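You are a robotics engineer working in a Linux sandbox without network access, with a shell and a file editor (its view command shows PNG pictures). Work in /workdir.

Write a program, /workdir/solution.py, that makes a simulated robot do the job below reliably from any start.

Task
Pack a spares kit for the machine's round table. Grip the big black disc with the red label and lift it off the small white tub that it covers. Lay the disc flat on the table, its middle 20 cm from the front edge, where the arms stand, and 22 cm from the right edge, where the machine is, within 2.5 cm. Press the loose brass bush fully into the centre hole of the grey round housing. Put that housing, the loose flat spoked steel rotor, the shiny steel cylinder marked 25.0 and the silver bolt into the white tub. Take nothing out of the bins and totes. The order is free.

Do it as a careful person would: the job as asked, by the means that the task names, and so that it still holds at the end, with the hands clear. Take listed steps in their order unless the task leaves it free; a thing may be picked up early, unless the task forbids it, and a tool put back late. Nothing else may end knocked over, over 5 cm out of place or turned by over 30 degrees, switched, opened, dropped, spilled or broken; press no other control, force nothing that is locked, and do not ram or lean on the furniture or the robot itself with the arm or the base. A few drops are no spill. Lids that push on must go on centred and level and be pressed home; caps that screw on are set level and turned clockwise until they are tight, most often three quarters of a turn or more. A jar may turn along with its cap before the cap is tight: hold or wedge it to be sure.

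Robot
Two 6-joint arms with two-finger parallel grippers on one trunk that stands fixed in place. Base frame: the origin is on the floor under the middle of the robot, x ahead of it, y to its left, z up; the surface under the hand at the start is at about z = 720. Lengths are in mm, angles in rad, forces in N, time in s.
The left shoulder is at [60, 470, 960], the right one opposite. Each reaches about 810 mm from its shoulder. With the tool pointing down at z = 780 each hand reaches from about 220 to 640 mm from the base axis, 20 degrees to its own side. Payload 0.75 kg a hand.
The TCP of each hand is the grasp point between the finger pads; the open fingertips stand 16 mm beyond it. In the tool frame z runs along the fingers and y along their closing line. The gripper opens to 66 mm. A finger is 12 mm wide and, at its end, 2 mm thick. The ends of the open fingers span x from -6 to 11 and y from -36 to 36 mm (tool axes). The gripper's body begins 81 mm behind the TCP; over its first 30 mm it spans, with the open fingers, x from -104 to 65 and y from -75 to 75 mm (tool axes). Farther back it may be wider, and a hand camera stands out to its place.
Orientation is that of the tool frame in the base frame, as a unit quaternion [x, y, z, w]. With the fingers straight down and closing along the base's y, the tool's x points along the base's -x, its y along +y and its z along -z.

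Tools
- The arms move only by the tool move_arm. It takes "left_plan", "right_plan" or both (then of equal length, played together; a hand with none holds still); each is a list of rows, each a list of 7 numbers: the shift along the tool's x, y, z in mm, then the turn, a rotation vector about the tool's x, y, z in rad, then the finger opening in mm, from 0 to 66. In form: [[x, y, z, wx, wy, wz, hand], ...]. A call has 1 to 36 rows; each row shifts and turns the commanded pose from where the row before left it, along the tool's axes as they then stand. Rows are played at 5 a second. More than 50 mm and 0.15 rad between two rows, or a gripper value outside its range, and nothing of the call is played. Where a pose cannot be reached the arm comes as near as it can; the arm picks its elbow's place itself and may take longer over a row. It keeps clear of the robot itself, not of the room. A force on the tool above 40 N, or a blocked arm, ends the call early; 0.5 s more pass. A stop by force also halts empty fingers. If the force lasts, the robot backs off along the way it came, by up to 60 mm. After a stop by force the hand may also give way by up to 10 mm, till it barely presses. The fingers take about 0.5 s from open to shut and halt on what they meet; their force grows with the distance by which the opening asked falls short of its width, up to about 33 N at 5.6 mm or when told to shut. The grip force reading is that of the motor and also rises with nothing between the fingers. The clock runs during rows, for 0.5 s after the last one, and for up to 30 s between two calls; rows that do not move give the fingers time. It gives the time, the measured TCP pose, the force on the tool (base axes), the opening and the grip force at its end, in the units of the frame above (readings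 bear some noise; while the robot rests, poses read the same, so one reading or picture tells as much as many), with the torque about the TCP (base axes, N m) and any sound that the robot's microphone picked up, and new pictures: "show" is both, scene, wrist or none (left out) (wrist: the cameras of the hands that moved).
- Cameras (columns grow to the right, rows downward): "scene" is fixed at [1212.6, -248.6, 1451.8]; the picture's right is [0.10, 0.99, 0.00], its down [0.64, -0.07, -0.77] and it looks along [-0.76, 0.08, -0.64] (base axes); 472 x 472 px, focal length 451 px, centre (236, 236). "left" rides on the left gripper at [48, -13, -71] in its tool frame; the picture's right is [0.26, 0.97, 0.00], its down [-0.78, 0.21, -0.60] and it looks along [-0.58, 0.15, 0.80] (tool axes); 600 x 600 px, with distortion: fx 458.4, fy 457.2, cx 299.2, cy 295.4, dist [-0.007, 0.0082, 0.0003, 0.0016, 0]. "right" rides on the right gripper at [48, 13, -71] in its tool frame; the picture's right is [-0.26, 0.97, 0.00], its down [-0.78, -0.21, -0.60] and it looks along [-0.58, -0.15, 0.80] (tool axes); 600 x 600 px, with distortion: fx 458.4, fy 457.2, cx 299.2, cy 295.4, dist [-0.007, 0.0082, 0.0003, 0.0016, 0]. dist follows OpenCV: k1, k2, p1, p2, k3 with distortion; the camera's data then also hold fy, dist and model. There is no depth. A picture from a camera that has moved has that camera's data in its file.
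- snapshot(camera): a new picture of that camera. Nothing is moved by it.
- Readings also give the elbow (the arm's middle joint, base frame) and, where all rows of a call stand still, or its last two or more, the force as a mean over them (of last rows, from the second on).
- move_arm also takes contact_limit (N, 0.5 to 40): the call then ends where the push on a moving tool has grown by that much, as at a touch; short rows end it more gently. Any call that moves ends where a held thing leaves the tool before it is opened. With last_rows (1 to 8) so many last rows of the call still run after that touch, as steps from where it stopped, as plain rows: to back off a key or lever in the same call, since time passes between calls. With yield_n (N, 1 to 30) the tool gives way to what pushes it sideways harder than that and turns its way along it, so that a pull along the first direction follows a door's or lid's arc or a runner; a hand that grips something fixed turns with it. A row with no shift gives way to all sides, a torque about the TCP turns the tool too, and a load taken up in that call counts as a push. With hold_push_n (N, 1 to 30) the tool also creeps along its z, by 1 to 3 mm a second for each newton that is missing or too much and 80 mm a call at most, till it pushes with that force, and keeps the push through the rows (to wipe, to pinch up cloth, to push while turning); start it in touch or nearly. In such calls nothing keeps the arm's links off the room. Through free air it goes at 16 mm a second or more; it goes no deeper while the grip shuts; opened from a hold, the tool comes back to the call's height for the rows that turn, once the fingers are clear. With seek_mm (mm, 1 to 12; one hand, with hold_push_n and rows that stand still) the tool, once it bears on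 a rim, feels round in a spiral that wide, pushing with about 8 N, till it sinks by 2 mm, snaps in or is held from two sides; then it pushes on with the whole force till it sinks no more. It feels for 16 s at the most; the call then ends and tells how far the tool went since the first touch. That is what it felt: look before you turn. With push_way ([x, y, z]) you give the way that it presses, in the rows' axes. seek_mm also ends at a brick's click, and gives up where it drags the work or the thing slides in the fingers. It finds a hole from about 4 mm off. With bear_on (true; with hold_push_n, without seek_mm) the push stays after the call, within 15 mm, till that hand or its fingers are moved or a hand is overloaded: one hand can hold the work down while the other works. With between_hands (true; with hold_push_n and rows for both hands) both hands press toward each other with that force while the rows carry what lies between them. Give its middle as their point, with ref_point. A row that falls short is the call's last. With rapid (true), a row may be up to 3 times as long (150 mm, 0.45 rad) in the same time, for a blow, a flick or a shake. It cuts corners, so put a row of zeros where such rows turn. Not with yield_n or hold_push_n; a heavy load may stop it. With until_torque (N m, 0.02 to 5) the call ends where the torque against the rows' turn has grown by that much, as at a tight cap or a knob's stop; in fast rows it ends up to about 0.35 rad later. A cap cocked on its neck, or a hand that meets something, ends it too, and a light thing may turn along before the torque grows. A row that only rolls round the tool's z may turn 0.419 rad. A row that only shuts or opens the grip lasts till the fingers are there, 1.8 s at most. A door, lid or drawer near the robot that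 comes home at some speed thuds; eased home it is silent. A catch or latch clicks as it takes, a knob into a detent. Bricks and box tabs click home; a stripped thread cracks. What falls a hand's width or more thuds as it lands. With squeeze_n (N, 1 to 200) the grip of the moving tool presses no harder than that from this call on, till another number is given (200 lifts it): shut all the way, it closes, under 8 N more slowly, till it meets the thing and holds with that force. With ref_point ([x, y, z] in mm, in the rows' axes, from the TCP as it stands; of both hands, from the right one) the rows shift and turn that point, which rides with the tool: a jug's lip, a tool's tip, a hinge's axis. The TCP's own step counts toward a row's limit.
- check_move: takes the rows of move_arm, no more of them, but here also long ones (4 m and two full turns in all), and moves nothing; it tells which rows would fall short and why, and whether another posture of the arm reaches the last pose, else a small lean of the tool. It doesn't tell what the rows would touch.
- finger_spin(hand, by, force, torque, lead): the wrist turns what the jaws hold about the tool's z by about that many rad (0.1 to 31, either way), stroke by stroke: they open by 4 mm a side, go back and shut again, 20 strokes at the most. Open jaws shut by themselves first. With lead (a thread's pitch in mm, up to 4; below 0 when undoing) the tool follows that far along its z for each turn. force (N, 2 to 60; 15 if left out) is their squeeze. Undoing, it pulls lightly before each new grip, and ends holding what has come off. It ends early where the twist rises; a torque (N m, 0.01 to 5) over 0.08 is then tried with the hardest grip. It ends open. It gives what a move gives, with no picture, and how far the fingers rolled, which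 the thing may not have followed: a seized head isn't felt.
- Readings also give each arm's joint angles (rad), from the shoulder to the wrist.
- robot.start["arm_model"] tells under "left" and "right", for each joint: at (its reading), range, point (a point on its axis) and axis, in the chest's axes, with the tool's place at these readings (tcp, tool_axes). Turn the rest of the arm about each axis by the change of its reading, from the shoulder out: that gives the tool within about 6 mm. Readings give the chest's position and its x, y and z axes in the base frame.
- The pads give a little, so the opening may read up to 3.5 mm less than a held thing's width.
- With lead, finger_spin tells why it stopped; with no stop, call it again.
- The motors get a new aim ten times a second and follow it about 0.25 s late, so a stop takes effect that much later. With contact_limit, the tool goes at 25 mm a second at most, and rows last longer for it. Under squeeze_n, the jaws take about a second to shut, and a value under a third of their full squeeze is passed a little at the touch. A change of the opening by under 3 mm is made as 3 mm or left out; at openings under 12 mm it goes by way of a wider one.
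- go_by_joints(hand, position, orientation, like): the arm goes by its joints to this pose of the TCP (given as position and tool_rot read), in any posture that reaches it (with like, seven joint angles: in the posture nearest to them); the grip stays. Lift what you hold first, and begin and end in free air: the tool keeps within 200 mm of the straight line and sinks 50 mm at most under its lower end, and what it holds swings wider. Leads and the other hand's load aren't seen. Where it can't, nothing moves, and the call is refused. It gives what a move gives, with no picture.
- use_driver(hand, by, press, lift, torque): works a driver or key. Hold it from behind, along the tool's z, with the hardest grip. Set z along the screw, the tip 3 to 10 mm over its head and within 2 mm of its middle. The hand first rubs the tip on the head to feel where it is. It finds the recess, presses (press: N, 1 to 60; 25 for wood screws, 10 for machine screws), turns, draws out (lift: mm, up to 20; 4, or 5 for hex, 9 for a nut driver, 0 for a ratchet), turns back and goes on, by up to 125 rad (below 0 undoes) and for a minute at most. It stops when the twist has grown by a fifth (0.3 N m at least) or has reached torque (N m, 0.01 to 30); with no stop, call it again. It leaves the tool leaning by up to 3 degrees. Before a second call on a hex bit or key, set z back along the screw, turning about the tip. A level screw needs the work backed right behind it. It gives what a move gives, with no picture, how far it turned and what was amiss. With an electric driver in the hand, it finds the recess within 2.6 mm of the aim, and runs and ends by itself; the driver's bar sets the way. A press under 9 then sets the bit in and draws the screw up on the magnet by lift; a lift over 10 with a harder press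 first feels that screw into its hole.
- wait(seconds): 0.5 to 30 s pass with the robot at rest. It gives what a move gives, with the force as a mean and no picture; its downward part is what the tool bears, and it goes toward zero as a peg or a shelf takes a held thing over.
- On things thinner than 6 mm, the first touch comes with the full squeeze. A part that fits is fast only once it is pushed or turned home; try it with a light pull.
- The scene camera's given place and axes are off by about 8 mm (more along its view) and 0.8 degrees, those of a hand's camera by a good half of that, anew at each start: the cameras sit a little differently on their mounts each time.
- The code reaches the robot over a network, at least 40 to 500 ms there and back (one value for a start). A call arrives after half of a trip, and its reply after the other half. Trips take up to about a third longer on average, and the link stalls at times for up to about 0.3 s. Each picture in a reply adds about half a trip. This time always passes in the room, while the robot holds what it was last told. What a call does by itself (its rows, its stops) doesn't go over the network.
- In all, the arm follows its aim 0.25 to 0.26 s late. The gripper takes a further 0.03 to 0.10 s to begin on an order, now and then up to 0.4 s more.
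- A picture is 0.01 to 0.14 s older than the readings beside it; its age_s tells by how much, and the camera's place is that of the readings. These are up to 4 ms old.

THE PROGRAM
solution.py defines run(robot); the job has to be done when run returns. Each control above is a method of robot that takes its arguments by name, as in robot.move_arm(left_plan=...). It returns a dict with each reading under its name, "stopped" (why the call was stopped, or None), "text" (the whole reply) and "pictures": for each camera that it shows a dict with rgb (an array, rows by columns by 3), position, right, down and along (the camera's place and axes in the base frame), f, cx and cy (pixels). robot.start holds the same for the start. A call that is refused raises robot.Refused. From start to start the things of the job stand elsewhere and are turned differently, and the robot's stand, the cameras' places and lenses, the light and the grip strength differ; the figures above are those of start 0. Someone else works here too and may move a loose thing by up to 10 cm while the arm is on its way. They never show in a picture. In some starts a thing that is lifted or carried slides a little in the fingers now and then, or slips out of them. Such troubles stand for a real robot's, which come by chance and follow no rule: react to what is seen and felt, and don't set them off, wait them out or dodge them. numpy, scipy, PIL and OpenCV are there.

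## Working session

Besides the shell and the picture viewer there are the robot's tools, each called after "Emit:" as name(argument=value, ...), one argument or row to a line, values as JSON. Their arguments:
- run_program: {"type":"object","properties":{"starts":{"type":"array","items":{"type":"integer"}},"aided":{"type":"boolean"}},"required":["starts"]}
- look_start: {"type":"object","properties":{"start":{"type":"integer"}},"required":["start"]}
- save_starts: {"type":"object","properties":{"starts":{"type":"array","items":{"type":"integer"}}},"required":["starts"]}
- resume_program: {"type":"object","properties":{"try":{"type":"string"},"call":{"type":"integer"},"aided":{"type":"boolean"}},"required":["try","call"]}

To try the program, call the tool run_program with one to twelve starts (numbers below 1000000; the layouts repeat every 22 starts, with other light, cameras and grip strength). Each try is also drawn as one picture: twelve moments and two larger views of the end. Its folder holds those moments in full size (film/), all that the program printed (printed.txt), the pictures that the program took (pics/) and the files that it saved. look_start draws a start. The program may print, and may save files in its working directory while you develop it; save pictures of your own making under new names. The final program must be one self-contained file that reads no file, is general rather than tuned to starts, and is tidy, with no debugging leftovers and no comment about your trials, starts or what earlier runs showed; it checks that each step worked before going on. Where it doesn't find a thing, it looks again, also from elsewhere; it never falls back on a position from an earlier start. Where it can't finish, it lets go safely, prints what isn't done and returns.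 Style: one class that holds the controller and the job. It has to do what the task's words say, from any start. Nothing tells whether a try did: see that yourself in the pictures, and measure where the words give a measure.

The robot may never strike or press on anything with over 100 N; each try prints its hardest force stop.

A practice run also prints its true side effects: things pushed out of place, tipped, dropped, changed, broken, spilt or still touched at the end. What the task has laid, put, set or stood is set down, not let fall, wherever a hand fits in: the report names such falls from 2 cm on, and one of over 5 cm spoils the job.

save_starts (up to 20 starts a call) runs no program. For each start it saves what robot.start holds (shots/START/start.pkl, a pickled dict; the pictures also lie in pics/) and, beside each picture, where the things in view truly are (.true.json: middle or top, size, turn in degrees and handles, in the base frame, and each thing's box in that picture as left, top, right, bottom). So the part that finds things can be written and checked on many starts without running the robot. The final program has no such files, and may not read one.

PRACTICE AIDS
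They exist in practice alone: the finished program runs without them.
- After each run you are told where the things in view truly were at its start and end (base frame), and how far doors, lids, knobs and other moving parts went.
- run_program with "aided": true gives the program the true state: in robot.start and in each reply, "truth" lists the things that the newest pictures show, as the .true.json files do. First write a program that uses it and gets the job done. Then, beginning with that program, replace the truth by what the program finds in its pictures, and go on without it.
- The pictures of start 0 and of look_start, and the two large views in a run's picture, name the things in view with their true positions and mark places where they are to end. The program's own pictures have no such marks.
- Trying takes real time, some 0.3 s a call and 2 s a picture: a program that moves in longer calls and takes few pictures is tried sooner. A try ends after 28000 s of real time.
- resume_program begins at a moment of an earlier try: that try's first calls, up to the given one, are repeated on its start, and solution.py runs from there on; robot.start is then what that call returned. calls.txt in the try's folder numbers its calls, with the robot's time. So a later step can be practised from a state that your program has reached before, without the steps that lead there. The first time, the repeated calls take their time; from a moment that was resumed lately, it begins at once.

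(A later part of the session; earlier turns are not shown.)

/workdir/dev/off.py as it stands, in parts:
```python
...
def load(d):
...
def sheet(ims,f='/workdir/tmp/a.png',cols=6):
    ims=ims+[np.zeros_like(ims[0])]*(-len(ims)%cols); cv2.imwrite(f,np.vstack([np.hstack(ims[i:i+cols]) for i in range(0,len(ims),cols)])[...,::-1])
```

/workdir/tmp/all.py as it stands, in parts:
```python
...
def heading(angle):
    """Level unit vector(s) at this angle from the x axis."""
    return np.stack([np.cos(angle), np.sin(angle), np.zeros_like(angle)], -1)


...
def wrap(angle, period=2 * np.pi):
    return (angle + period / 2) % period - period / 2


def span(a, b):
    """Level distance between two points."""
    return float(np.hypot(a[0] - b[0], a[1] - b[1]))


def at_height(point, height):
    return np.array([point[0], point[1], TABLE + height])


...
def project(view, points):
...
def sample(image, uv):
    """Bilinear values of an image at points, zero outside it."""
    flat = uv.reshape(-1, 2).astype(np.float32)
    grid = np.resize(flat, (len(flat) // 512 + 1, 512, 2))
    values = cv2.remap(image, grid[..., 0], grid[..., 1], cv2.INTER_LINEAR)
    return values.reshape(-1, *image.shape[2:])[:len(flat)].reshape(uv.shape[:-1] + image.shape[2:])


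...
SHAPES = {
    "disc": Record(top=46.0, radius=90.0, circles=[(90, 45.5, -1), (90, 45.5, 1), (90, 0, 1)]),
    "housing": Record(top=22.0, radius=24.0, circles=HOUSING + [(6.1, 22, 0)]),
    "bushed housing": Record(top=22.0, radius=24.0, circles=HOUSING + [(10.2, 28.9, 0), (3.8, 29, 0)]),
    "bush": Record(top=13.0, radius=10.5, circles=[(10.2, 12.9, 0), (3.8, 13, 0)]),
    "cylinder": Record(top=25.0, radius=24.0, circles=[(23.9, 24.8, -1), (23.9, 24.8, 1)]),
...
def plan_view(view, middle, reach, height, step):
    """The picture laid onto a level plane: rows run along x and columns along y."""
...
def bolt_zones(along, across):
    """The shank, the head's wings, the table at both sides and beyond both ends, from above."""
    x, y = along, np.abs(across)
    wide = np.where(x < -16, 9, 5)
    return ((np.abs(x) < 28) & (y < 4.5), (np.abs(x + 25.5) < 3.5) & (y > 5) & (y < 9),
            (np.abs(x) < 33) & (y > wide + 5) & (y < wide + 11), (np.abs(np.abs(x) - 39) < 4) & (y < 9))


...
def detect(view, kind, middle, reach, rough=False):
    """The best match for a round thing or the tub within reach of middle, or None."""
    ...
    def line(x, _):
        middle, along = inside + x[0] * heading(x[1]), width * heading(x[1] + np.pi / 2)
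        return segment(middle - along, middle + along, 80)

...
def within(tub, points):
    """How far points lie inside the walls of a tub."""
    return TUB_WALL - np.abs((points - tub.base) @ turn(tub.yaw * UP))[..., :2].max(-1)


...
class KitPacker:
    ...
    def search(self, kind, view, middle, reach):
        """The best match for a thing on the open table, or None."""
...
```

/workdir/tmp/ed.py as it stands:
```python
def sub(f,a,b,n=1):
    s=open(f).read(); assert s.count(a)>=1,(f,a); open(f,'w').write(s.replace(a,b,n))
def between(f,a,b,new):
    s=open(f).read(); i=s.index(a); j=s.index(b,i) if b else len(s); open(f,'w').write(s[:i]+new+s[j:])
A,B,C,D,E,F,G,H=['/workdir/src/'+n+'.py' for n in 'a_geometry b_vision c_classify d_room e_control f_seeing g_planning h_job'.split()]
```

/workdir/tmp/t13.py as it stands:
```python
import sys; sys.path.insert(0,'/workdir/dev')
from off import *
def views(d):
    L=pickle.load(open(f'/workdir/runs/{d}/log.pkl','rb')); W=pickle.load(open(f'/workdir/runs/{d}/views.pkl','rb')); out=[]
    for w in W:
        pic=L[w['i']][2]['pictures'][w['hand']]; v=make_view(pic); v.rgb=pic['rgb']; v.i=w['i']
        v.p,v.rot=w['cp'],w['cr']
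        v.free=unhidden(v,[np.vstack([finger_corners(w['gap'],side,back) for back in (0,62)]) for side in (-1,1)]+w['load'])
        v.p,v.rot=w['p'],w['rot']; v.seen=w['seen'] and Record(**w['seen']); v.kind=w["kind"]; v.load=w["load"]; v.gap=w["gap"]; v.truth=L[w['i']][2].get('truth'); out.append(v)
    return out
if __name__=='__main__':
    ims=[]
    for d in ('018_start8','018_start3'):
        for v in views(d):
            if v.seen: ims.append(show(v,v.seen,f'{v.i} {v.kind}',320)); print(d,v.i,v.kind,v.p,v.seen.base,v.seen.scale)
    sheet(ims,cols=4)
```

```bash
cd /workdir; cat > tmp/t61.py <<'EOF'
import sys; sys.path.insert(0,'/workdir/dev')
from lib import *
import os
W=(0.75,0.25,-0.8,-0.6)
def maps(view,middle,reach,on_table):
    step=1.5
    plan = plan_view(view, middle, reach + 45, SHAPES["bolt"].top, step)
    grey = plan.image.mean(2)
    detail = np.abs(grey - cv2.GaussianBlur(grey, (0, 0), 2.0 / step))
    busy = np.clip(cv2.GaussianBlur(detail, (0, 0), 1.0 / step) / 0.012 - 0.4, 0, 1)
    free = cv2.erode((plan.free * on_table(plan.points)).astype(np.float32), np.ones((5, 5)))
    vis = cv2.erode((plan.free).astype(np.float32), np.ones((5, 5)))
    dx, dy = np.mgrid[-45:45.1:step, -45:45.1:step]
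    yaws = np.arange(0, 2 * np.pi, np.pi / 18)
    def zones(yaw):
        c, s = np.cos(yaw), np.sin(yaw)
        return bolt_zones(c * dx + s * dy, c * dy - s * dx)
    old=[];new=[]
    off=np.clip(vis-free,0,1)
    for yaw in yaws:
        Z=[(z/z.sum()).astype(np.float32) for z in zones(yaw)]
        k=sum(w*z for w,z in zip(W,Z))
        o=cv2.filter2D(busy*free+0.25*(1-free),-1,k); old.append(o)
        b=np.minimum(cv2.filter2D(off,-1,Z[0]*(dx*np.cos(yaw)+dy*np.sin(yaw)>0)*2),1)
        new.append(o+0.25*b)
    return plan,grey,np.array(old),np.array(new),zones,yaws,dx
for f in sorted(glob.glob('/workdir/tmp/bv/*.pkl'))[int(sys.argv[1])::2]:
    D=pickle.load(open(f,'rb')); tr=np.array(D['truth']['centre'][:2])+D['off']; out=[[],[]]; fal=[[],[]]
    inside=lambda points: np.minimum(*[(e.point - points) @ e.normal for e in (D['front'], D['right'])])
    for w in D['V']:
        v=Record(**w); plan,grey,old,new,zones,yaws,dx=maps(v,at_height((450,0),0),400,lambda p: inside(p)>6)
        near=np.linalg.norm(plan.points[...,:2]-tr,axis=2)<25
        ok=(np.linalg.norm(plan.points[..., :2] - [450,0], axis=2) <= 400) * (grey > 0.5)
        for j,S in enumerate((old,new)):
            b=S.max(0)*ok; out[j].append((b*near).max()); far=b*(np.linalg.norm(plan.points[...,:2]-tr,axis=2)>45); r,c=np.unravel_index(far.argmax(),far.shape); fal[j].append((far.max(),*plan.points[r,c,:2].round()))
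    print(os.path.basename(f)[:-4],'in %.0f'%inside(np.r_[tr,720]),'true',[np.sort(o)[::-1][:3].round(2).tolist() for o in out],'false',[np.round(max(x),2).tolist() for x in fal],flush=True)
EOF
(python3 tmp/t61.py 0 > tmp/o1.txt 2>&1 &  python3 tmp/t61.py 1 > tmp/o2.txt 2>&1; wait); sort tmp/o1.txt tmp/o2.txt | sed 's/0000[0-9]*//g; s/9999[0-9]*/9/g'
```

```text
034_start220 in 34 true [[0.86, 0.779, 0.72], [0.86, 0.779, 0.72]] false [[0.69, 378.0, 239.0], [0.69, 378.0, 239.0]]
034_start221 in 133 true [[0.939, 0.87, 0.829], [0.939, 0.87, 0.829]] false [[0.67, 503.0, 293.0], [0.67, 503.0, 293.0]]
034_start222 in 284 true [[0.879, 0.86, 0.8], [0.879, 0.86, 0.8]] false [[0.56, 712.0, -199.0], [0.56, 712.0, -199.0]]
034_start223 in 69 true [[0.97, 0.86, 0.709], [0.97, 0.86, 0.709]] false [[0.73, 317.0, 288.0], [0.73, 317.0, 288.0]]
034_start224 in 68 true [[0.98, 0.569, 0.529], [0.98, 0.569, 0.529]] false [[0.69, 364.0, 302.0], [0.69, 364.0, 302.0]]
034_start225 in 68 true [[0.93, 0.81, 0.61], [0.93, 0.81, 0.61]] false [[0.52, 364.0, 383.0], [0.52, 364.0, 383.0]]
034_start226 in 166 true [[0.889, 0.86, 0.829], [0.889, 0.86, 0.829]] false [[0.64, 398.0, 384.0], [0.64, 398.0, 384.0]]
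034_start227 in 56 true [[0.959, 0.649, 0.449], [0.959, 0.649, 0.449]] false [[0.6, 510.0, 356.0], [0.6, 510.0, 356.0]]
035_start228 in 26 true [[0.769, 0.389, 0.37], [0.79, 0.55, 0.5]] false [[0.68, 401.0, 306.0], [0.68, 401.0, 306.0]]
035_start229 in 104 true [[0.86, 0.839, 0.6], [0.86, 0.839, 0.6]] false [[0.66, 314.0, 228.0], [0.66, 314.0, 228.0]]
035_start230 in 218 true [[0.819, 0.8, 0.8], [0.819, 0.8, 0.8]] false [[0.61, 389.0, 378.0], [0.61, 389.0, 378.0]]
035_start231 in 81 true [[0.889, 0.67, 0.649], [0.889, 0.67, 0.649]] false [[0.62, 344.0, 281.0], [0.62, 344.0, 281.0]]
035_start232 in 74 true [[0.949, 0.93, 0.69], [0.949, 0.93, 0.69]] false [[0.46, 444.0, 400.0], [0.46, 444.0, 400.0]]
035_start233 in 78 true [[0.89, 0.81, 0.61], [0.89, 0.81, 0.61]] false [[0.68, 570.0, 334.0], [0.68, 570.0, 334.0]]
035_start234 in 160 true [[0.889, 0.69, 0.689], [0.889, 0.69, 0.689]] false [[0.6, 695.0, -200.0], [0.6, 695.0, -200.0]]
036_start235 in 192 true [[0.959, 0.939, 0.67], [0.959, 0.939, 0.67]] false [[0.68, 376.0, 353.0], [0.68, 376.0, 353.0]]
036_start236 in 16 true [[0.759, 0.66, 0.469], [0.759, 0.66, 0.49]] false [[0.64, 401.0, 353.0], [0.64, 401.0, 353.0]]
036_start237 in 148 true [[0.939, 0.639, 0.579], [0.939, 0.639, 0.579]] false [[0.57, 713.0, -198.0], [0.57, 713.0, -198.0]]
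036_start238 in 20 true [[0.67, 0.61, 0.419], [0.81, 0.68, 0.479]] false [[0.64, 388.0, 326.0], [0.64, 388.0, 326.0]]
036_start239 in 185 true [[0.959, 0.93, 0.85], [0.959, 0.93, 0.85]] false [[0.47, 414.0, 398.0], [0.47, 414.0, 398.0]]
036_start240 in 27 true [[0.74, 0.639, 0.189], [0.74, 0.639, 0.189]] false [[0.47, 406.0, 388.0], [0.47, 406.0, 388.0]]
036_start241 in 336 true [[0.939, 0.73, 0.67], [0.939, 0.73, 0.67]] false [[0.62, 480.0, 300.0], [0.62, 480.0, 300.0]]
```

```bash
cd /workdir; grep -h "see bolt" runs/035_start228/out.txt runs/036_start236/out.txt runs/036_start240/out.txt runs/034_start222/out.txt runs/034_start225/out.txt runs/035_start232/out.txt| cut -c1-150; cat > tmp/t62.py <<'EOF'
import sys; sys.path.insert(0,'/workdir/tmp'); sys.argv=[sys.argv[0],'99']
exec(open('/workdir/tmp/t61.py').read().split("for f in sorted")[0])
from off import sheet
ims=[]
for f in sorted(glob.glob('/workdir/tmp/bv/*.pkl')):
    D=pickle.load(open(f,'rb')); tr=np.array(D['truth']['centre'][:2])+D['off']
    inside=lambda points: np.minimum(*[(e.point - points) @ e.normal for e in (D['front'], D['right'])])
    for n,w in enumerate(D['V']):
        v=Record(**w); plan,grey,old,new,zones,yaws,dx=maps(v,at_height((450,0),0),400,lambda p: inside(p)>6)
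        ok=(np.linalg.norm(plan.points[..., :2] - [450,0], axis=2) <= 400) * (grey > 0.5)
        b=new.max(0)*ok; d=np.linalg.norm(plan.points[...,:2]-tr,axis=2)
        for name,m in (('F',d>45),('T',d<25)):
            r,c=np.unravel_index((b*m).argmax(),b.shape); s=(b*m).max()
            if s>0.6 and (name=='F' or s<0.8):
                lv=cv2.getRectSubPix(grey,dx.shape,(float(c),float(r))); sh,wi,fl,en=zones(yaws[new[:,r,c].argmax()])
                shade=np.percentile(lv[sh|wi],10)/np.percentile(lv[fl],75)
                im=cv2.resize(np.clip(cv2.getRectSubPix(plan.image,dx.shape,(float(c),float(r)))*200,0,255).astype(np.uint8),(150,150))
                cv2.putText(im,f'{name} {f[-7:-4]}.{n} {s:.2f} s{shade:.2f}',(2,12),0,.4,(255,0,0)); cv2.putText(im,f'fl {np.percentile(lv[fl],20):.2f} {np.percentile(lv[fl],75):.2f}',(2,145),0,.4,(255,0,0)); ims.append((name,im))
sheet([im for n,im in sorted(ims,key=lambda x:x[0])],cols=10)
EOF
python3 tmp/t62.py
```

```text
[83]   see bolt NONE truth ([244.0, -104.0, 729.0], 720.0, 123.0, 0)
[86]   see bolt [ 254.1 -106.5  720. ] yaw 123 fit 0.83 view 1.00 truth ([244.0, -104.0, 729.0], 720.0, 123.0, 0)
[99]   see bolt [ 265.5 -188.5  720. ] yaw 127 fit 0.91 view 1.00 truth ([254.0, -183.0, 729.0], 720.0, 126.0, 0)
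[102]   see bolt [ 262.7 -183.9  720. ] yaw 128 fit 0.75 view 1.00 truth ([254.0, -183.0, 729.0], 720.0, 126.0, 0)
[78]   see bolt NONE truth ([336.0, -190.0, 729.0], 720.0, -88.0, 0)
[81]   see bolt [ 331. -191.  720.] yaw 273 fit 0.85 view 1.00 truth ([336.0, -190.0, 729.0], 720.0, -88.0, 0)
[86]   see bolt NONE truth ([245.0, -164.0, 729.0], 720.0, -26.0, 0)
[89]   see bolt [ 252.9 -164.9  720. ] yaw 337 fit 0.76 view 1.00 truth ([245.0, -164.0, 729.0], 720.0, -26.0, 0)
[80]   see bolt NONE truth ([402.0, 32.0, 729.0], 720.0, -117.0, 0)
[83]   see bolt [406.8  31.4 720. ] yaw 246 fit 0.80 view 1.00 truth ([402.0, 32.0, 729.0], 720.0, -117.0, 0)
[84]   see bolt [343.7  49.  720. ] yaw 238 fit 0.71 view 1.00 truth ([337.0, 51.0, 729.0], 720.0, -125.0, 0)
[101]   see bolt NONE truth ([481.0, -44.0, 733.0], 724.0, -90.0, 0)
[26]   see bolt [ 389.4 -124.9  720. ] yaw 40 fit 0.87 view 1.00 truth ([393.0, -125.0, 729.0], 720.0, 36.0, 0)
[105]   see bolt [ 376.7 -209.2  720. ] yaw 41 fit 0.89 view 1.00 truth ([381.0, -210.0, 729.0], 720.0, 38.0, 0)
[121]   see bolt NONE truth ([484.0, -44.0, 733.0], 724.0, 92.0, 0)
```

View /workdir/tmp/a.png

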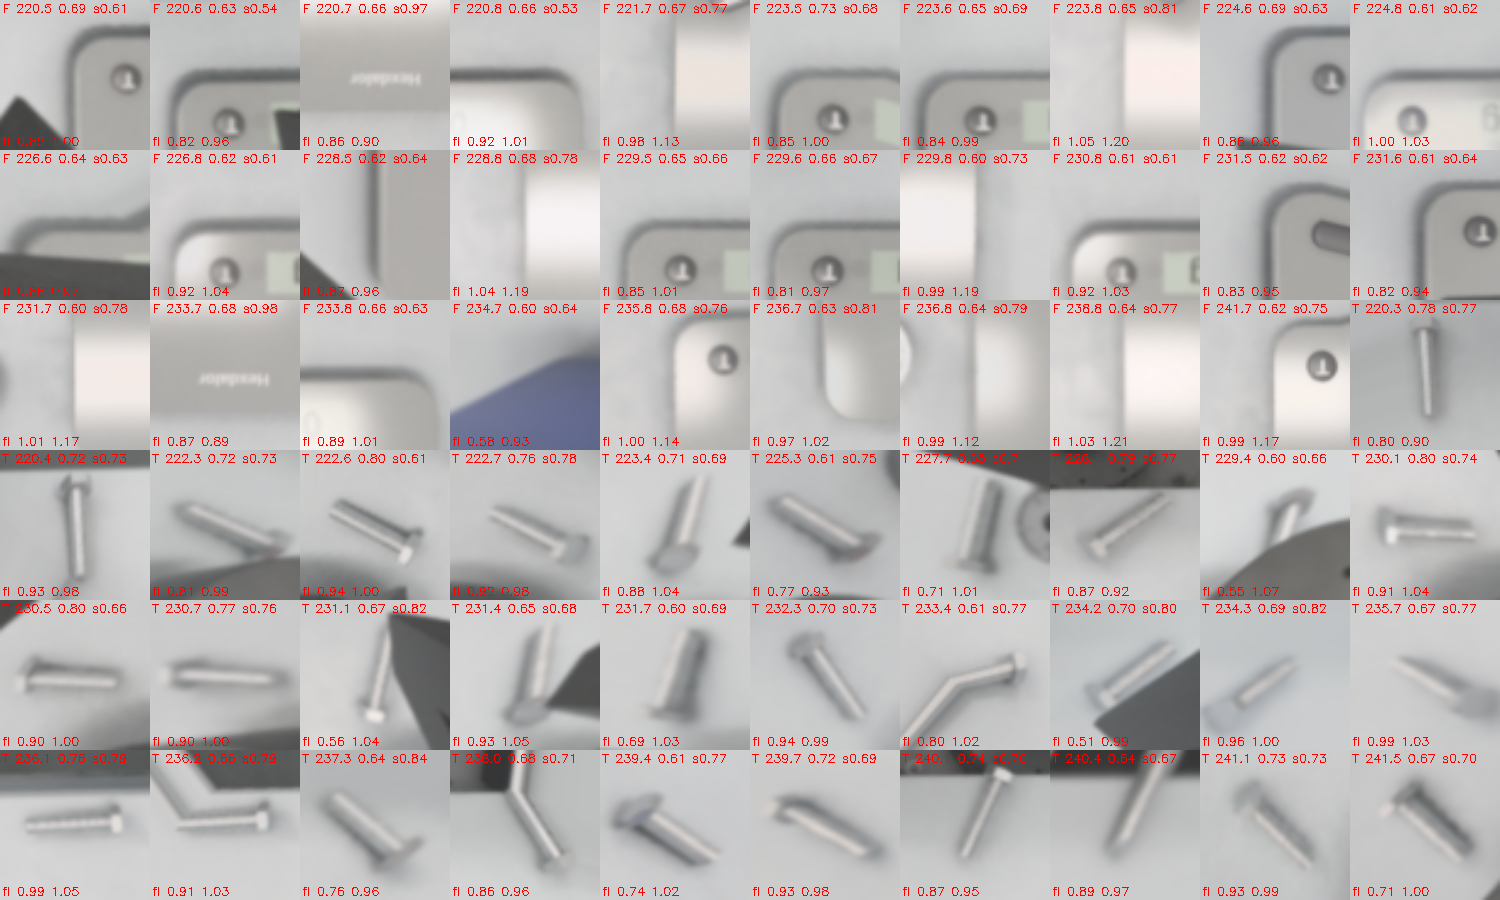

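```bash
cd /workdir; cat > tmp/t63.py <<'EOF'
import sys; sys.path.insert(0,'/workdir/tmp')
from t13 import *
import re,os
W=(0.75,0.25,-0.8,-0.6)
def cands(view,middle,reach,on_table,tr):
    step=1.5
    plan = plan_view(view, middle, reach + 45, SHAPES["bolt"].top, step)
    grey = plan.image.mean(2)
    detail = np.abs(grey - cv2.GaussianBlur(grey, (0, 0), 2.0 / step))
    busy = np.clip(cv2.GaussianBlur(detail, (0, 0), 1.0 / step) / 0.012 - 0.4, 0, 1)
    free = cv2.erode((plan.free * on_table(plan.points)).astype(np.float32), np.ones((5, 5)))
    dx, dy = np.mgrid[-45:45.1:step, -45:45.1:step]
    yaws = np.arange(0, 2 * np.pi, np.pi / 18)
    def zones(yaw):
        c, s = np.cos(yaw), np.sin(yaw)
        return bolt_zones(c * dx + s * dy, c * dy - s * dx)
    S=np.array([cv2.filter2D(busy*free+0.25*(1-free),-1,sum(w*(z/z.sum()).astype(np.float32) for w,z in zip(W,zones(y)))) for y in yaws])
    b=S.max(0)*(np.linalg.norm(plan.points[..., :2] - middle[:2], axis=2) <= reach) * (grey > 0.5)
    d=np.linalg.norm(plan.points[...,:2]-tr,axis=2); out=[]
    for name,m in (('F',d>45),('T',d<22)):
        r,c=np.unravel_index((b*m).argmax(),b.shape); s=(b*m).max()
        if s>0.45:
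            yaw=yaws[S[:,r,c].argmax()]
            lv=cv2.getRectSubPix(grey,dx.shape,(float(c),float(r))); sh,wi,fl,en=zones(yaw)
            shade=np.percentile(lv[sh|wi],10)/np.percentile(lv[fl],75)
            pts=plan.points[r,c]+np.arange(-14,22,2.)[:,None,None]*heading(yaw)+np.arange(-9,9.1,0.75)[:,None]*heading(yaw+np.pi/2)
            P=sample(view.smooth,project(view,pts)).mean(2)
            rid=(P-np.maximum(np.minimum.accumulate(P,1),np.minimum.accumulate(P[:,::-1],1)[:,::-1])).max(1)
            im=cv2.resize(np.clip(cv2.getRectSubPix(plan.image,dx.shape,(float(c),float(r)))*200,0,255).astype(np.uint8),(120,120))
            out.append((name,s,shade,np.percentile(rid,30),im))
    return out
res=[]; par=int(sys.argv[1])
for f in sorted(glob.glob('/workdir/tmp/bv/*.pkl'))[par::2]:
    D=pickle.load(open(f,'rb')); tr=np.array(D['truth']['centre'][:2])+D['off']
    inside=lambda points: np.minimum(*[(e.point - points) @ e.normal for e in (D['front'], D['right'])])
    for n,w in enumerate(D['V']):
        res+=[(f[-7:-4]+'.s%d'%n,)+c for c in cands(Record(**w),at_height((450,0),0),400,lambda p: inside(p)>6,tr)]
for d in sorted(glob.glob('/workdir/runs/02[6-9]*')+glob.glob('/workdir/runs/03[0-24-6]*'))[par::2]:
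    if not os.path.exists(d+'/views.pkl'): continue
    t=open(d+'/out.txt').read(); m=re.search(r'edges namespace\(point=array\(\[ *([-\d.]+)',t)
    if not m: continue
    fx=float(m.group(1))
    for v in views(os.path.basename(d))[:]:
        if v.kind!='bolt': continue
        m=re.search(r'\[%d\]   see bolt .*truth \(\[([-\d.]+), ([-\d.]+), ([-\d.]+)'%v.i,t)
        if not m or float(m.group(3))>731: continue
        tr=np.array([float(m.group(1)),float(m.group(2))])
        if d.endswith('238') and v.i>115: break
        res+=[(d.split('start')[-1]+'.%d'%v.i,)+c for c in cands(v,at_height(tr,0),130,lambda p: p[...,0]>fx+6,tr)]
pickle.dump(res,open(f'/workdir/tmp/r{par}.pkl','wb'))
EOF
(python3 tmp/t63.py 0 > tmp/o1.txt 2>&1 &  python3 tmp/t63.py 1 > tmp/o2.txt 2>&1; wait); cat tmp/o1.txt tmp/o2.txt; python3 - <<'EOF'
import pickle,numpy as np,cv2
R=pickle.load(open('/workdir/tmp/r0.pkl','rb'))+pickle.load(open('/workdir/tmp/r1.pkl','rb'))
im=np.full((620,900,3),255,np.uint8)
for n,k,s,sh,r,_ in R:
    close='.s' not in n
    cv2.circle(im,(int((s-0.4)*1400)+20,int(590-min(r,0.55)*1000)),4 if close else 3,(0,0,255) if k=='F' else (255,0,0) if close else (0,160,0),-1 if sh<0.92 else 1)
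for s in np.arange(.4,1.01,.1): cv2.putText(im,'%.1f'%s,(int((s-0.4)*1400)+10,615),0,.4,(0,0,0))
for r in np.arange(0,.6,.1): cv2.putText(im,'%.1f'%r,(0,int(590-r*1000)),0,.4,(0,0,0))
cv2.imwrite('/workdir/tmp/a.png',im)
print([(n,round(float(s),2),round(float(r),2)) for n,k,s,sh,r,_ in R if k=='F' and r>0.05 and sh<0.92])
print([(n,round(float(s),2),round(float(r),2)) for n,k,s,sh,r,_ in R if k=='T' and '.s' not in n and (s<0.72 or r<0.08)])
EOF
```

```text
[('224.s5', 0.53, 0.05), ('240.s8', 0.47, 0.05), ('16.83', 0.62, 0.15), ('19.99', 0.67, 0.15), ('222.83', 0.68, 0.07), ('236.81', 0.6, 0.12), ('238.83', 0.6, 0.18), ('238.102', 0.61, 0.15), ('233.s5', 0.57, 0.05), ('16.93', 0.55, 0.16), ('221.128', 0.69, 0.1), ('225.84', 0.45, 0.11), ('227.128', 0.53, 0.14), ('227.134', 0.57, 0.07)]
[('16.80', 0.68, 0.22), ('15.97', 0.68, 0.19), ('222.80', 0.68, 0.3), ('228.83', 0.62, 0.26), ('238.83', 0.5, 0.0), ('238.88', 0.48, 0.0), ('238.90', 0.64, 0.25), ('238.102', 0.48, 0.0), ('238.107', 0.49, 0.0), ('238.109', 0.64, 0.24), ('240.86', 0.64, 0.3), ('240.89', 0.7, 0.22), ('8.102', 0.7, 0.28), ('8.123', 0.68, 0.27), ('6.123', 0.68, 0.22), ('6.126', 0.71, 0.17), ('6.85', 0.71, 0.2), ('6.87', 0.72, 0.2), ('13.99', 0.7, 0.31), ('20.79', 0.64, 0.36), ('8.112', 0.66, 0.24), ('18.78', 0.68, 0.13), ('225.84', 0.71, 0.25), ('227.128', 0.58, 0.04)]
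```

View /workdir/tmp/a.png

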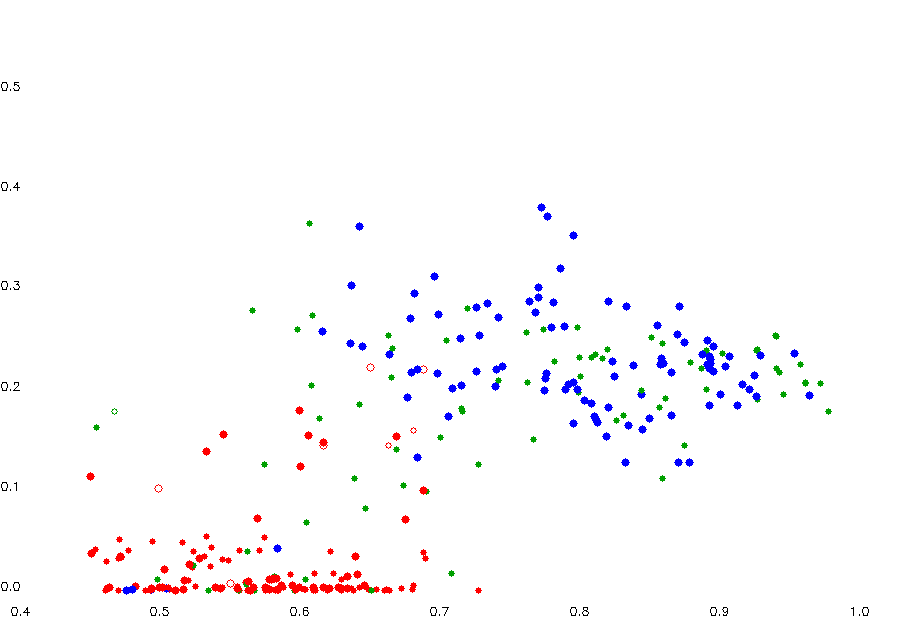

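```bash
cd /workdir; cat > tmp/e2.py <<'EOF'
import sys; sys.path.insert(0,'/workdir/tmp')
from ed import *
between(C,'def find_bolt(','def detect(','''def gleam(view, base, yaw):
    """How much brighter than both its sides a line along a bolt's shank is; a mere edge has no such line."""
    points = (base + SHAPES["bolt"].top * UP + np.arange(-14, 22, 2.0)[:, None, None] * heading(yaw)
              + np.arange(-9, 9.1, 0.75)[:, None] * heading(yaw + np.pi / 2))
    levels = sample(view.smooth, project(view, points)).mean(2)
    sides = np.maximum(np.minimum.accumulate(levels, 1), np.minimum.accumulate(levels[:, ::-1], 1)[:, ::-1])
    return np.percentile((levels - sides).max(1), 30)


def find_bolt(view, middle, reach, on_table, least=0.7):
    """The bolt shows as a patch of fine detail of its shape, with shade and gleam, on the smooth table."""
    step = 1.5 if reach > 100 else 1.0
    plan = plan_view(view, middle, reach + 45, SHAPES["bolt"].top, step)
    grey = plan.image.mean(2)
    detail = np.abs(grey - cv2.GaussianBlur(grey, (0, 0), 2.0 / step))
    busy = np.clip(cv2.GaussianBlur(detail, (0, 0), 1.0 / step) / 0.012 - 0.4, 0, 1)
    free = cv2.erode((plan.free * on_table(plan.points)).astype(np.float32), np.ones((5, 5)))
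    busy = busy * free + 0.25 * (1 - free)
    dx, dy = np.mgrid[-45:45.1:step, -45:45.1:step]
    yaws = np.arange(0, 2 * np.pi, np.pi / 18)

    def zones(yaw, shift=(0, 0)):
        c, s = np.cos(yaw), np.sin(yaw)
        x, y = dx - shift[0], dy - shift[1]
        return bolt_zones(c * x + s * y, c * y - s * x)

    def kernel(*place):
        return sum(w * z / z.sum() for w, z in zip((0.75, 0.25, -0.8, -0.6), zones(*place))).astype(np.float32)

    def bolt_at(row, col, yaw):
        patch, levels = (cv2.getRectSubPix(image, dx.shape, (float(col), float(row))) for image in (busy, grey))
        shank, wings, flanks, _ = zones(yaw)
        shaded = np.percentile(levels[shank | wings], 10) < 0.92 * np.percentile(levels[flanks], 75)
        tries = list(product(yaw + np.linspace(-0.12, 0.12, 7), product(range(-3, 4), repeat=2)))
        merits = np.array([(patch * kernel(*place)).sum() for place in tries])
        weights = np.exp((merits - merits.max()) / 0.02)
        yaw, shift = (np.average([place[i] for place in tries], 0, weights) for i in (0, 1))
        base = np.r_[plan.points[row, col, :2] + shift, middle[2]]
        return Record(kind="bolt", base=base, yaw=yaw, cov=None, in_view=1.0, scale=plan.pixels[row, col] / step,
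                      fit=shaded * (merits.max() + min(gleam(view, base, yaw), 0.2) - 0.1))

    scores, found = np.array([cv2.filter2D(busy, -1, kernel(yaw)) for yaw in yaws]), []
    best = scores.max(0) * (np.linalg.norm(plan.points[..., :2] - middle[:2], axis=2) <= reach) * (grey > 0.5)
    while len(found) < 4 and best.max() > least - 0.1:
        row, col = np.unravel_index(best.argmax(), best.shape)
        found.append(bolt_at(row, col, yaws[scores[:, row, col].argmax()]))
        best *= np.linalg.norm(plan.points - plan.points[row, col], axis=2) > 40
    return max((seen for seen in found if seen.fit > least), key=lambda seen: seen.fit, default=None)


''')
EOF
python3 tmp/e2.py; cat > tmp/t64.py <<'EOF'
import sys; sys.path.insert(0,'/workdir/tmp')
from t13 import *
import re,os
par=int(sys.argv[1])
for f in sorted(glob.glob('/workdir/tmp/bv/*.pkl'))[par::2]:
    D=pickle.load(open(f,'rb')); tr=np.array(D['truth']['centre'][:2])+D['off']
    inside=lambda points: np.minimum(*[(e.point - points) @ e.normal for e in (D['front'], D['right'])])
    o=[]
    for n,w in enumerate(D['V']):
        s=find_bolt(Record(**w),at_height((450,0),0),400,lambda p: inside(p)>6)
        if s: o.append('%s%.2f/%.0f'%('' if span(s.base,np.r_[tr,0])<25 else 'FALSE',s.fit,np.degrees(wrap(s.yaw-np.radians(D['truth']['yaw'])))))
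    d=os.path.basename(f)[:-4]; t=open(f'/workdir/runs/{d}/out.txt').read(); it=[]
    m=re.search(r'\[(\d+)\] in tub bolt (.*)',t)
    if m:
        v=[v for v in views(d) if v.i==int(m.group(1)) and v.kind=='tub'][-1]; tub=v.seen
        s=find_bolt(v,at_height(tub.base,3.5),45.,lambda p: within(tub,p)>9,0.5); it=(m.group(2)[-5:],s and round(float(s.fit),2))
    print(d,*o,'| tub',it,flush=True)
EOF
(python3 tmp/t64.py 0 > tmp/o1.txt 2>&1 &  python3 tmp/t64.py 1 > tmp/o2.txt 2>&1; wait); sort tmp/o1.txt tmp/o2.txt
```

```text
034_start220 0.96/2 0.89/1 0.83/-0 | tub (' 0.68', 0.73)
034_start221 0.94/2 0.93/1 1.05/-2 | tub (' 0.69', 0.77)
034_start222 0.96/-0 0.80/6 1.01/1 0.93/3 0.86/-2 | tub (' 0.72', 0.77)
034_start223 0.99/4 1.08/-1 | tub ('] 0.7', 0.79)
034_start224 1.07/1 | tub (' 0.69', 0.72)
034_start225 0.71/4 1.05/-1 0.94/179 | tub (' None', None)
034_start226 0.94/1 0.92/-3 1.00/2 0.87/3 | tub (' 0.64', 0.72)
034_start227 1.07/2 | tub ('] 0.7', 0.76)
035_start228 0.81/-2 | tub ('] 0.7', 0.79)
035_start229 0.98/1 0.96/-175 | tub (' 0.77', 0.82)
035_start230 0.94/3 0.96/2 0.91/1 0.94/3 0.87/4 | tub (' 0.67', 0.75)
035_start231 0.79/14 1.02/-0 | tub (' 0.71', 0.79)
035_start232 1.05/1 1.04/2 0.82/-175 | tub (' None', None)
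035_start233 1.01/-0 0.91/2 0.71/-1 | tub (' 0.72', 0.79)
035_start234 0.77/-179 1.01/0 | tub (' None', None)
036_start235 1.06/3 1.05/2 | tub (' 0.71', 0.79)
036_start236 0.89/-1 0.81/4 | tub (' 0.75', 0.8)
036_start237 0.74/-164 1.07/-0 | tub (' 0.65', 0.71)
036_start238 0.71/3 0.79/4 | tub []
036_start239 1.06/3 1.04/1 0.95/3 0.71/161 0.82/3 | tub (' 0.61', 0.7)
036_start240 0.85/5 | tub (' 0.62', 0.67)
036_start241 0.76/-0 1.06/3 0.72/-165 | tub ('] 0.7', 0.79)
```

```bash
cd /workdir; grep -n -B12 -A14 "something is in the way" runs/036_start237/out.txt | cut -c1-170; python3 tmp/t53.py runs/036_start235 runs/036_start241 | cut -c1-900; cat tmp/t53.py
```

```text
175-[168]       -> [459.5 -67.4 719.9]
176-[168] in tub bushed housing [23.5 -2.9  4.7] 0.71
177-[168] grip rotor left lean 0.0 yaw -20.05 cost 2.44 draw [0. 0. 0.] []
178-[169]   mv r t 423.7 to [ 300. -420. 1000.] err [0.8 2.  0.8] D 343 F [9.2, 2.2, 1.8] gap 65.9  
179-[170]   mv l t 427.4 to [410. 342. 830.] err [-2.4  0.8 -1.3] D 378 F [-0.9, 0.1, -1.3] gap 65.9  
180-[171]   see rotor [412.4 344.1 715.7] yaw 0 fit 0.71 view 1.00 truth ([402.0, 344.0, 726.0], 720.0, 144.0, 0)
181-[171]       -> [409.8 343.7 719.6]
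182-[172]   mv l t 430.4 to [413. 343. 759.] err [-1.3 -0.1 -1.6] D 375 F [-1.0, -0.5, -3.7] gap 65.9  
183-[173]   see rotor [410.1 343.2 718.5] yaw 0 fit 0.61 view 1.00 truth ([402.0, 344.0, 726.0], 720.0, 144.0, 0)
184-[173]       -> [409.  343.1 719.6]
185-[174]   mv l t 432.9 to [412. 342. 739.] err [ 2.4 -1.3 -0.6] D 377 F [-2.3, -0.3, -0.5] gap 65.9  
186-[175]   mv l t 434.8 to [412. 342. 739.] err [ 3.8 -2.  -0.6] D 377 F [7.2, -1.5, -2.1] gap 65.9  
187:[175] SETBACK something is in the way of the left hand
188-[176]   mv l t 437.6 to [416. 340. 788.] err [ 0.6 -1.1 -1.2] D 379 F [-6.3, 2.4, -3.3] gap 65.9  
189-[176] grip rotor left lean 0.0 yaw -20.01 cost 2.44 draw [0. 0. 0.] []
190-[177]   mv l t 440.2 to [412. 342. 829.] err [ 1.8 -1.2  0.2] D 383 F [-1.1, -0.9, -2.5] gap 65.9  
191-[178]   see rotor [410.4 343.9 716. ] yaw 0 fit 0.70 view 1.00 truth ([402.0, 344.0, 726.0], 720.0, 144.0, 0)
192-[178]       -> [409.2 343.8 719.6]
193-[179]   mv l t 443.2 to [412. 343. 759.] err [ 3.8 -1.3 -0.6] D 377 F [5.9, -0.4, -3.5] gap 65.9  
194-[180]   see rotor [409.1 343.  718.7] yaw 0 fit 0.63 view 1.00 truth ([402.0, 344.0, 726.0], 720.0, 144.0, 0)
195-[180]       -> [408.6 343.  719.6]
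196-[181]   mv l t 445.4 to [412. 342. 759.] err [ 1.9 -0.4  0. ] D 375 F [0.5, 0.4, -1.7] gap 65.9  
197-[182]   mv l t 447.6 to [412. 342. 739.] err [ 0.3 -0.3  0.6] D 375 F [-1.2, -0.1, -2.1] gap 65.9  
198-[185]   mv l t 452.2 to [412. 342. 754.] err [ 0.2  0.9 -1.6] D 375 F [1.9, 1.1, -5.2] gap 52.2 rotor 
199-[185] stopover rotor [270.  30. 720.]
200-[186]   mv l t 458.8 to [273.  28. 760.] err [-2.3  0.4 -0.9] D 490 F [-0.3, 1.5, -3.6] gap 52.2 rotor 
201-[187]   mv l t 460.6 to [273.  28. 760.] err [-2.3  0.2 -1.6] D 489 F [5.7, -12.4, -2.9] gap 52.2 rotor 
036_start235: 
   grip left 0.0 | t [0.1 0.1] z23.3 T[0.5 0.9] z22 0° | P [-1.  -0.2] z23.3 T[0. 0.] z21 1° | t [ 1.8 -0.6] z22.3 T[ 1.7 -1. ] z22 0° | t [-0.9 -0.2] z23.2 T[0. 0.] z22 0° | t [-1.2  1.1] z22.7 T[-0.4  1.4] z22 2° | t [-0.2 -0.8] z22.6 T[0. 0.] z22 2° FAIL 
   grip left 0.0 | t [-0.6 -0.2] z22.1 T[0. 0.] z20 1° | P [-0.8 -0.1] z19.6 T[0. 0.] z18 1° H 
036_start241: 
   grip left 20.0 
   grip left 10.0 | t [1.1 1.2] z24.3 T[2.7 1.7] z23 1° | t [-2.9 -0.6] z23.0 T[-1.4 -0.1] z19 5° | t [-0.8 -1.6] z25.3 T[ 2.9 -1.2] z21 6° | t [ 0.4 -0.9] z25.5 T[ 3.6 -0.4] z21 6° | t [-1.1  0.5] z26.4 T[2.  0.9] z22 5° | P [-2.3 -0.6] z20.0 T[-0.8  0.6] z20 1° H 
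import re,sys,glob,numpy as np
np.set_printoptions(suppress=True,precision=1)
for f in sys.argv[1:]:
    lines=open(f+'/out.txt').read().split('\n'); b=h=None; last=''; hand=None; print(f[5:],end=': ')
    for l in lines:
        m=re.search(r'grip bush (\w+) lean (\S+)',l)
        if m: hand=m[1]; print('\n   grip',hand,m[2],end=' ')
        m=re.search(r'see (bush|housing) .*truth \(\[(.*?)\], ([\d.]+), \S+, (\d+)',l)
        if m:
            v=(np.array(eval(m[2])),float(m[3]),int(m[4]))
            if m[1]=='bush': b=v
            else: h=v
        m=re.search(r'press (4|16)\.0',l)
        if m: last=m[1]
        m=re.search(r'\] rel \[(.*)\]',l)
        if m and last:
            sh=np.array([60,470 if hand=='left' else -470]); u=h[0][:2]-sh; u/=np.linalg.norm(u); R=np.array([u,[-u[1],u[0]]])
            r=np.array(m[1].split(),float)
            print(f"| {'t' if last=='4' else 'P'} {R@r[:2]} z{r[2]:.1f} T{R@(b[0]-h[0])[:2]} z{b[1]-720:.0f} {b[2]}°",end=' '); last=''
        if 'HANGING' in l: print('H',end=' ')
        if 'enter' in l: print('FAIL',end=' ')
    print()
```

```bash
cd /workdir; for d in 036_start235 034_start224 035_start231; do echo $d; sed -n '/grip bush/,/top press/p' runs/$d/out.txt | grep -A3 "press [12]\|grip bush" | grep -v "^--\|->" | cut -c1-150; done
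```

```text
036_start235
[44] grip bush left lean 0.0 yaw -45.8 cost 0.0 draw [0. 0. 0.] []
[46]   mv r t 137.0 to [ 300. -420. 1000.] err [0.1 0.6 0.4] D 344 F [3.5, 0.3, 2.4] gap 65.9  
[47]   mv l t 141.9 to [407. 113. 834.] err [-0.4 -0.1 -0.8] D 504 F [0.6, -0.2, -1.4] gap 38.1  
[48]   see bush [404.4 117.3 721.8] yaw -0 fit 1.00 view 1.00 truth ([411.0, 110.0, 726.0], 720.0, -90.0, 0)
[64]   press 16.0 [291.1  65.  760.7] [0.3, -2.4, 17.6]
[66]   see bush [287.2  71.1 744.1] yaw -0 fit 0.78 view 0.75 truth ([294.0, 67.0, 748.0], 741.0, -105.0, 1)
[66]   see housing [287.7  70.5 721.4] yaw -0 fit 0.88 view 0.57 truth ([294.0, 67.0, 735.0], 720.0, -10.0, 0)
[79]   press 21.0 [288.9  67.4 760.4] [0.8, -1.5, 23.0]
[81]   see bush [286.4  72.6 741.5] yaw 0 fit 0.87 view 0.76 truth ([292.0, 71.0, 748.0], 741.0, -105.0, 3)
[81]   see housing [286.6  72.1 720.4] yaw -0 fit 0.86 view 0.53 truth ([293.0, 70.0, 735.0], 720.0, -10.0, 0)
[94]   press 24.0 [289.3  65.2 761.9] [4.9, -10.0, 24.7]
[96]   see bush [286.9  69.8 741.7] yaw -0 fit 0.96 view 0.76 truth ([292.0, 68.0, 748.0], 741.0, -107.0, 5)
[96]   see housing [287.3  70.  720. ] yaw -0 fit 0.84 view 0.56 truth ([293.0, 68.0, 735.0], 720.0, -10.0, 0)
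[105] grip bush left lean 0.0 yaw -45.43 cost 0.0 draw [0. 0. 0.] []
[106]   mv l t 248.3 to [408. 117. 834.] err [ 1.  -2.   2.1] D 503 F [-3.3, 3.0, -2.7] gap 38.1  
[107]   see bush [405.3 119.5 717.2] yaw 0 fit 0.99 view 1.00 truth ([411.0, 115.0, 726.0], 720.0, -91.0, 0)
[125]   press 16.0 [287.9  67.9 761.7] [4.4, -6.1, 15.8]
[127]   see bush [285.3  72.5 739.7] yaw -0 fit 0.83 view 0.78 truth ([292.0, 71.0, 744.0], 738.0, -106.0, 1)
[127]   see housing [285.8  71.9 720.2] yaw -0 fit 0.91 view 0.51 truth ([292.0, 71.0, 735.0], 720.0, -11.0, 0)
[131]   press 10.0 [289.6  66.2 760.7] [0.0, 0.4, 12.6]
[135]   mv l t 300.2 to [290.  66. 777.] err [-0.5  0.7 -0.1] D 464 F [0.1, -1.5, -2.6] gap 22.9  
[137]   mv l t 304.5 to [289.  65. 767.] err [ 0.5 -1.2  1.2] D 465 F [1.6, -1.6, 0.5] gap 12.2  
[138]   press 27.0 [289.8  64.6 767.8] [-0.8, -0.5, 25.0]
[139] top press [ 0.6 -1.   0.1]
[199] grip bushed housing right lean 10.0 yaw 22.1 cost 5.58 draw [0. 0. 0.] []
[200]   mv r t 456.0 to [274.  64. 838.] err [1.  0.5 2.3] D 558 F [-6.6, -16.2, -4.2] gap 65.9  
[201]   see bushed housing [286.6  68.6 721.3] yaw 0 fit 0.91 view 1.00 truth ([294.0, 68.0, 735.0], 720.0, -11.0, 0)
034_start224
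[44] grip bush left lean 10.0 yaw -50.27 cost 1.64 draw [0. 0. 0.] []
[46]   mv r t 131.7 to [ 300. -420. 1000.] err [-1.8 -1.7  1.8] D 343 F [3.2, 0.9, 2.0] gap 66.0  
[47]   mv l t 137.2 to [393.  70. 834.] err [ 0.8 -0.2 -0.5] D 492 F [4.5, -6.1, -1.8] gap 38.1  
[48]   see bush [400.3  60.3 721.7] yaw -0 fit 0.96 view 1.00 truth ([411.0, 60.0, 726.0], 720.0, -90.0, 0)
[63]   press 16.0 [323.1 -49.9 763.2] [-3.5, 10.3, 18.8]
[65]   see bush [321.9 -46.5 741.8] yaw 0 fit 0.94 view 0.76 truth ([330.0, -45.0, 747.0], 741.0, -104.0, 1)
[65]   see housing [321.6 -45.9 721.5] yaw -0 fit 0.80 view 0.54 truth ([330.0, -45.0, 735.0], 720.0, 0.0, 0)
[72]   press 16.0 [323.3 -50.7 762.6] [9.2, -15.3, 20.1]
[74]   see bush [322.  -47.2 741.6] yaw 0 fit 0.92 view 0.76 truth ([330.0, -45.0, 748.0], 741.0, -104.0, 1)
[74]   see housing [321.6 -46.6 720.9] yaw -0 fit 0.83 view 0.55 truth ([330.0, -44.0, 735.0], 720.0, 0.0, 0)
[82] grip bush left lean 10.0 yaw -49.97 cost 1.54 draw [0. 0. 0.] []
[83]   mv l t 202.7 to [397.  69. 834.] err [-0.3 -0.5 -0.1] D 493 F [1.9, -2.3, -0.9] gap 38.1  
[84]   see bush [406.6  57.4 717.7] yaw 0 fit 0.97 view 1.00 truth ([414.0, 60.0, 726.0], 720.0, -91.0, 0)
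[99]   press 16.0 [319.8 -42.9 762.1] [5.3, -9.1, 15.4]
[101]   see bush [319.8 -41.8 737.7] yaw 0 fit 0.98 view 0.78 truth ([328.0, -39.0, 745.0], 738.0, -107.0, 1)
[101]   see housing [319.3 -41.  720.6] yaw -0 fit 0.86 view 0.50 truth ([328.0, -39.0, 735.0], 720.0, 0.0, 0)
[107]   press 27.0 [318.3 -39.  769.2] [3.3, -5.8, 24.6]
[108] top press [-2.9  5.4  1.8]
[166] grip bushed housing right lean 10.0 yaw 59.15 cost 0.78 draw [0. 0. 0.] []
[167]   mv r t 385.0 to [311. -50. 838.] err [0.2 1.2 1. ] D 462 F [3.2, 5.0, -0.5] gap 66.0  
[168]   see bushed housing [318.4 -36.  721. ] yaw -0 fit 0.89 view 0.99 truth ([326.0, -34.0, 735.0], 720.0, -2.0, 0)
035_start231
[43] grip bush left lean 10.0 yaw -68.28 cost 1.22 draw [0. 0. 0.] []
[45]   mv r t 132.8 to [ 300. -420. 1000.] err [-1.2  0.7  1.1] D 342 F [-2.7, 0.6, -3.3] gap 66.0  
[46]   mv l t 138.2 to [378.  49. 834.] err [ 0.4 -0.6 -0. ] D 500 F [-3.1, 3.6, -2.7] gap 38.0  
[47]   see bush [389.   35.7 723.1] yaw -0 fit 0.97 view 1.00 truth ([380.0, 33.0, 726.0], 720.0, -90.0, 0)
[63]   press 16.0 [362.3 -25.3 762.5] [7.0, -10.5, 17.5]
[65]   see bush [359.1 -21.1 743.4] yaw -0 fit 0.84 view 0.75 truth ([355.0, -25.0, 747.0], 740.0, -79.0, 2)
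[65]   see housing [359.2 -21.5 722.3] yaw -0 fit 0.86 view 0.53 truth ([355.0, -25.0, 735.0], 720.0, -179.0, 0)
[84]   press 21.0 [359.1 -22.1 761.9] [2.8, -3.1, 19.5]
[86]   see bush [357.1 -18.9 741.7] yaw -0 fit 0.81 view 0.76 truth ([351.0, -22.0, 748.0], 741.0, -77.0, 4)
[86]   see housing [357.1 -18.6 721.2] yaw 0 fit 0.90 view 0.53 truth ([352.0, -22.0, 735.0], 720.0, -178.0, 0)
[105]   press 24.0 [357.7 -18.  760.8] [2.6, -5.3, 22.6]
[107]   see bush [354.7 -14.2 742.4] yaw -0 fit 0.88 view 0.75 truth ([349.0, -17.0, 748.0], 740.0, -78.0, 4)
[107]   see housing [354.8 -15.1 720.4] yaw 0 fit 0.88 view 0.51 truth ([349.0, -17.0, 735.0], 720.0, -178.0, 0)
[115] grip bush left lean 10.0 yaw -67.27 cost 0.78 draw [0. 0. 0.] []
[116]   mv l t 266.2 to [385.  56. 834.] err [-1.8  2.1 -2.2] D 497 F [-0.8, 0.9, -3.7] gap 38.3  
[117]   see bush [389.5  42.3 719.7] yaw 0 fit 1.00 view 1.00 truth ([385.0, 40.0, 726.0], 720.0, -71.0, 0)
[139]   press 16.0 [353.5 -13.6 761. ] [2.3, -4.6, 15.0]
[141]   see bush [352.2 -12.3 736.7] yaw -0 fit 0.96 view 0.76 truth ([346.0, -13.0, 744.0], 737.0, -68.0, 0)
[141]   see housing [351.6 -11.7 720.4] yaw -0 fit 0.89 view 0.52 truth ([346.0, -13.0, 735.0], 720.0, 180.0, 0)
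[147]   press 27.0 [350.9 -10.3 767.7] [4.8, -7.3, 26.3]
[148] top press [-3.   3.3 -0.2]
[206] grip bushed housing right lean 10.0 yaw 58.41 cost 0.66 draw [0. 0. 0.] []
[207]   mv r t 467.3 to [340. -15. 838.] err [ 0.7 -0.6  1.2] D 504 F [1.4, 0.1, -1.8] gap 66.0  
[208]   see bushed housing [345.5  -6.7 720.9] yaw 0 fit 0.89 view 1.00 truth ([342.0, -11.0, 735.0], 720.0, 180.0, 0)
```

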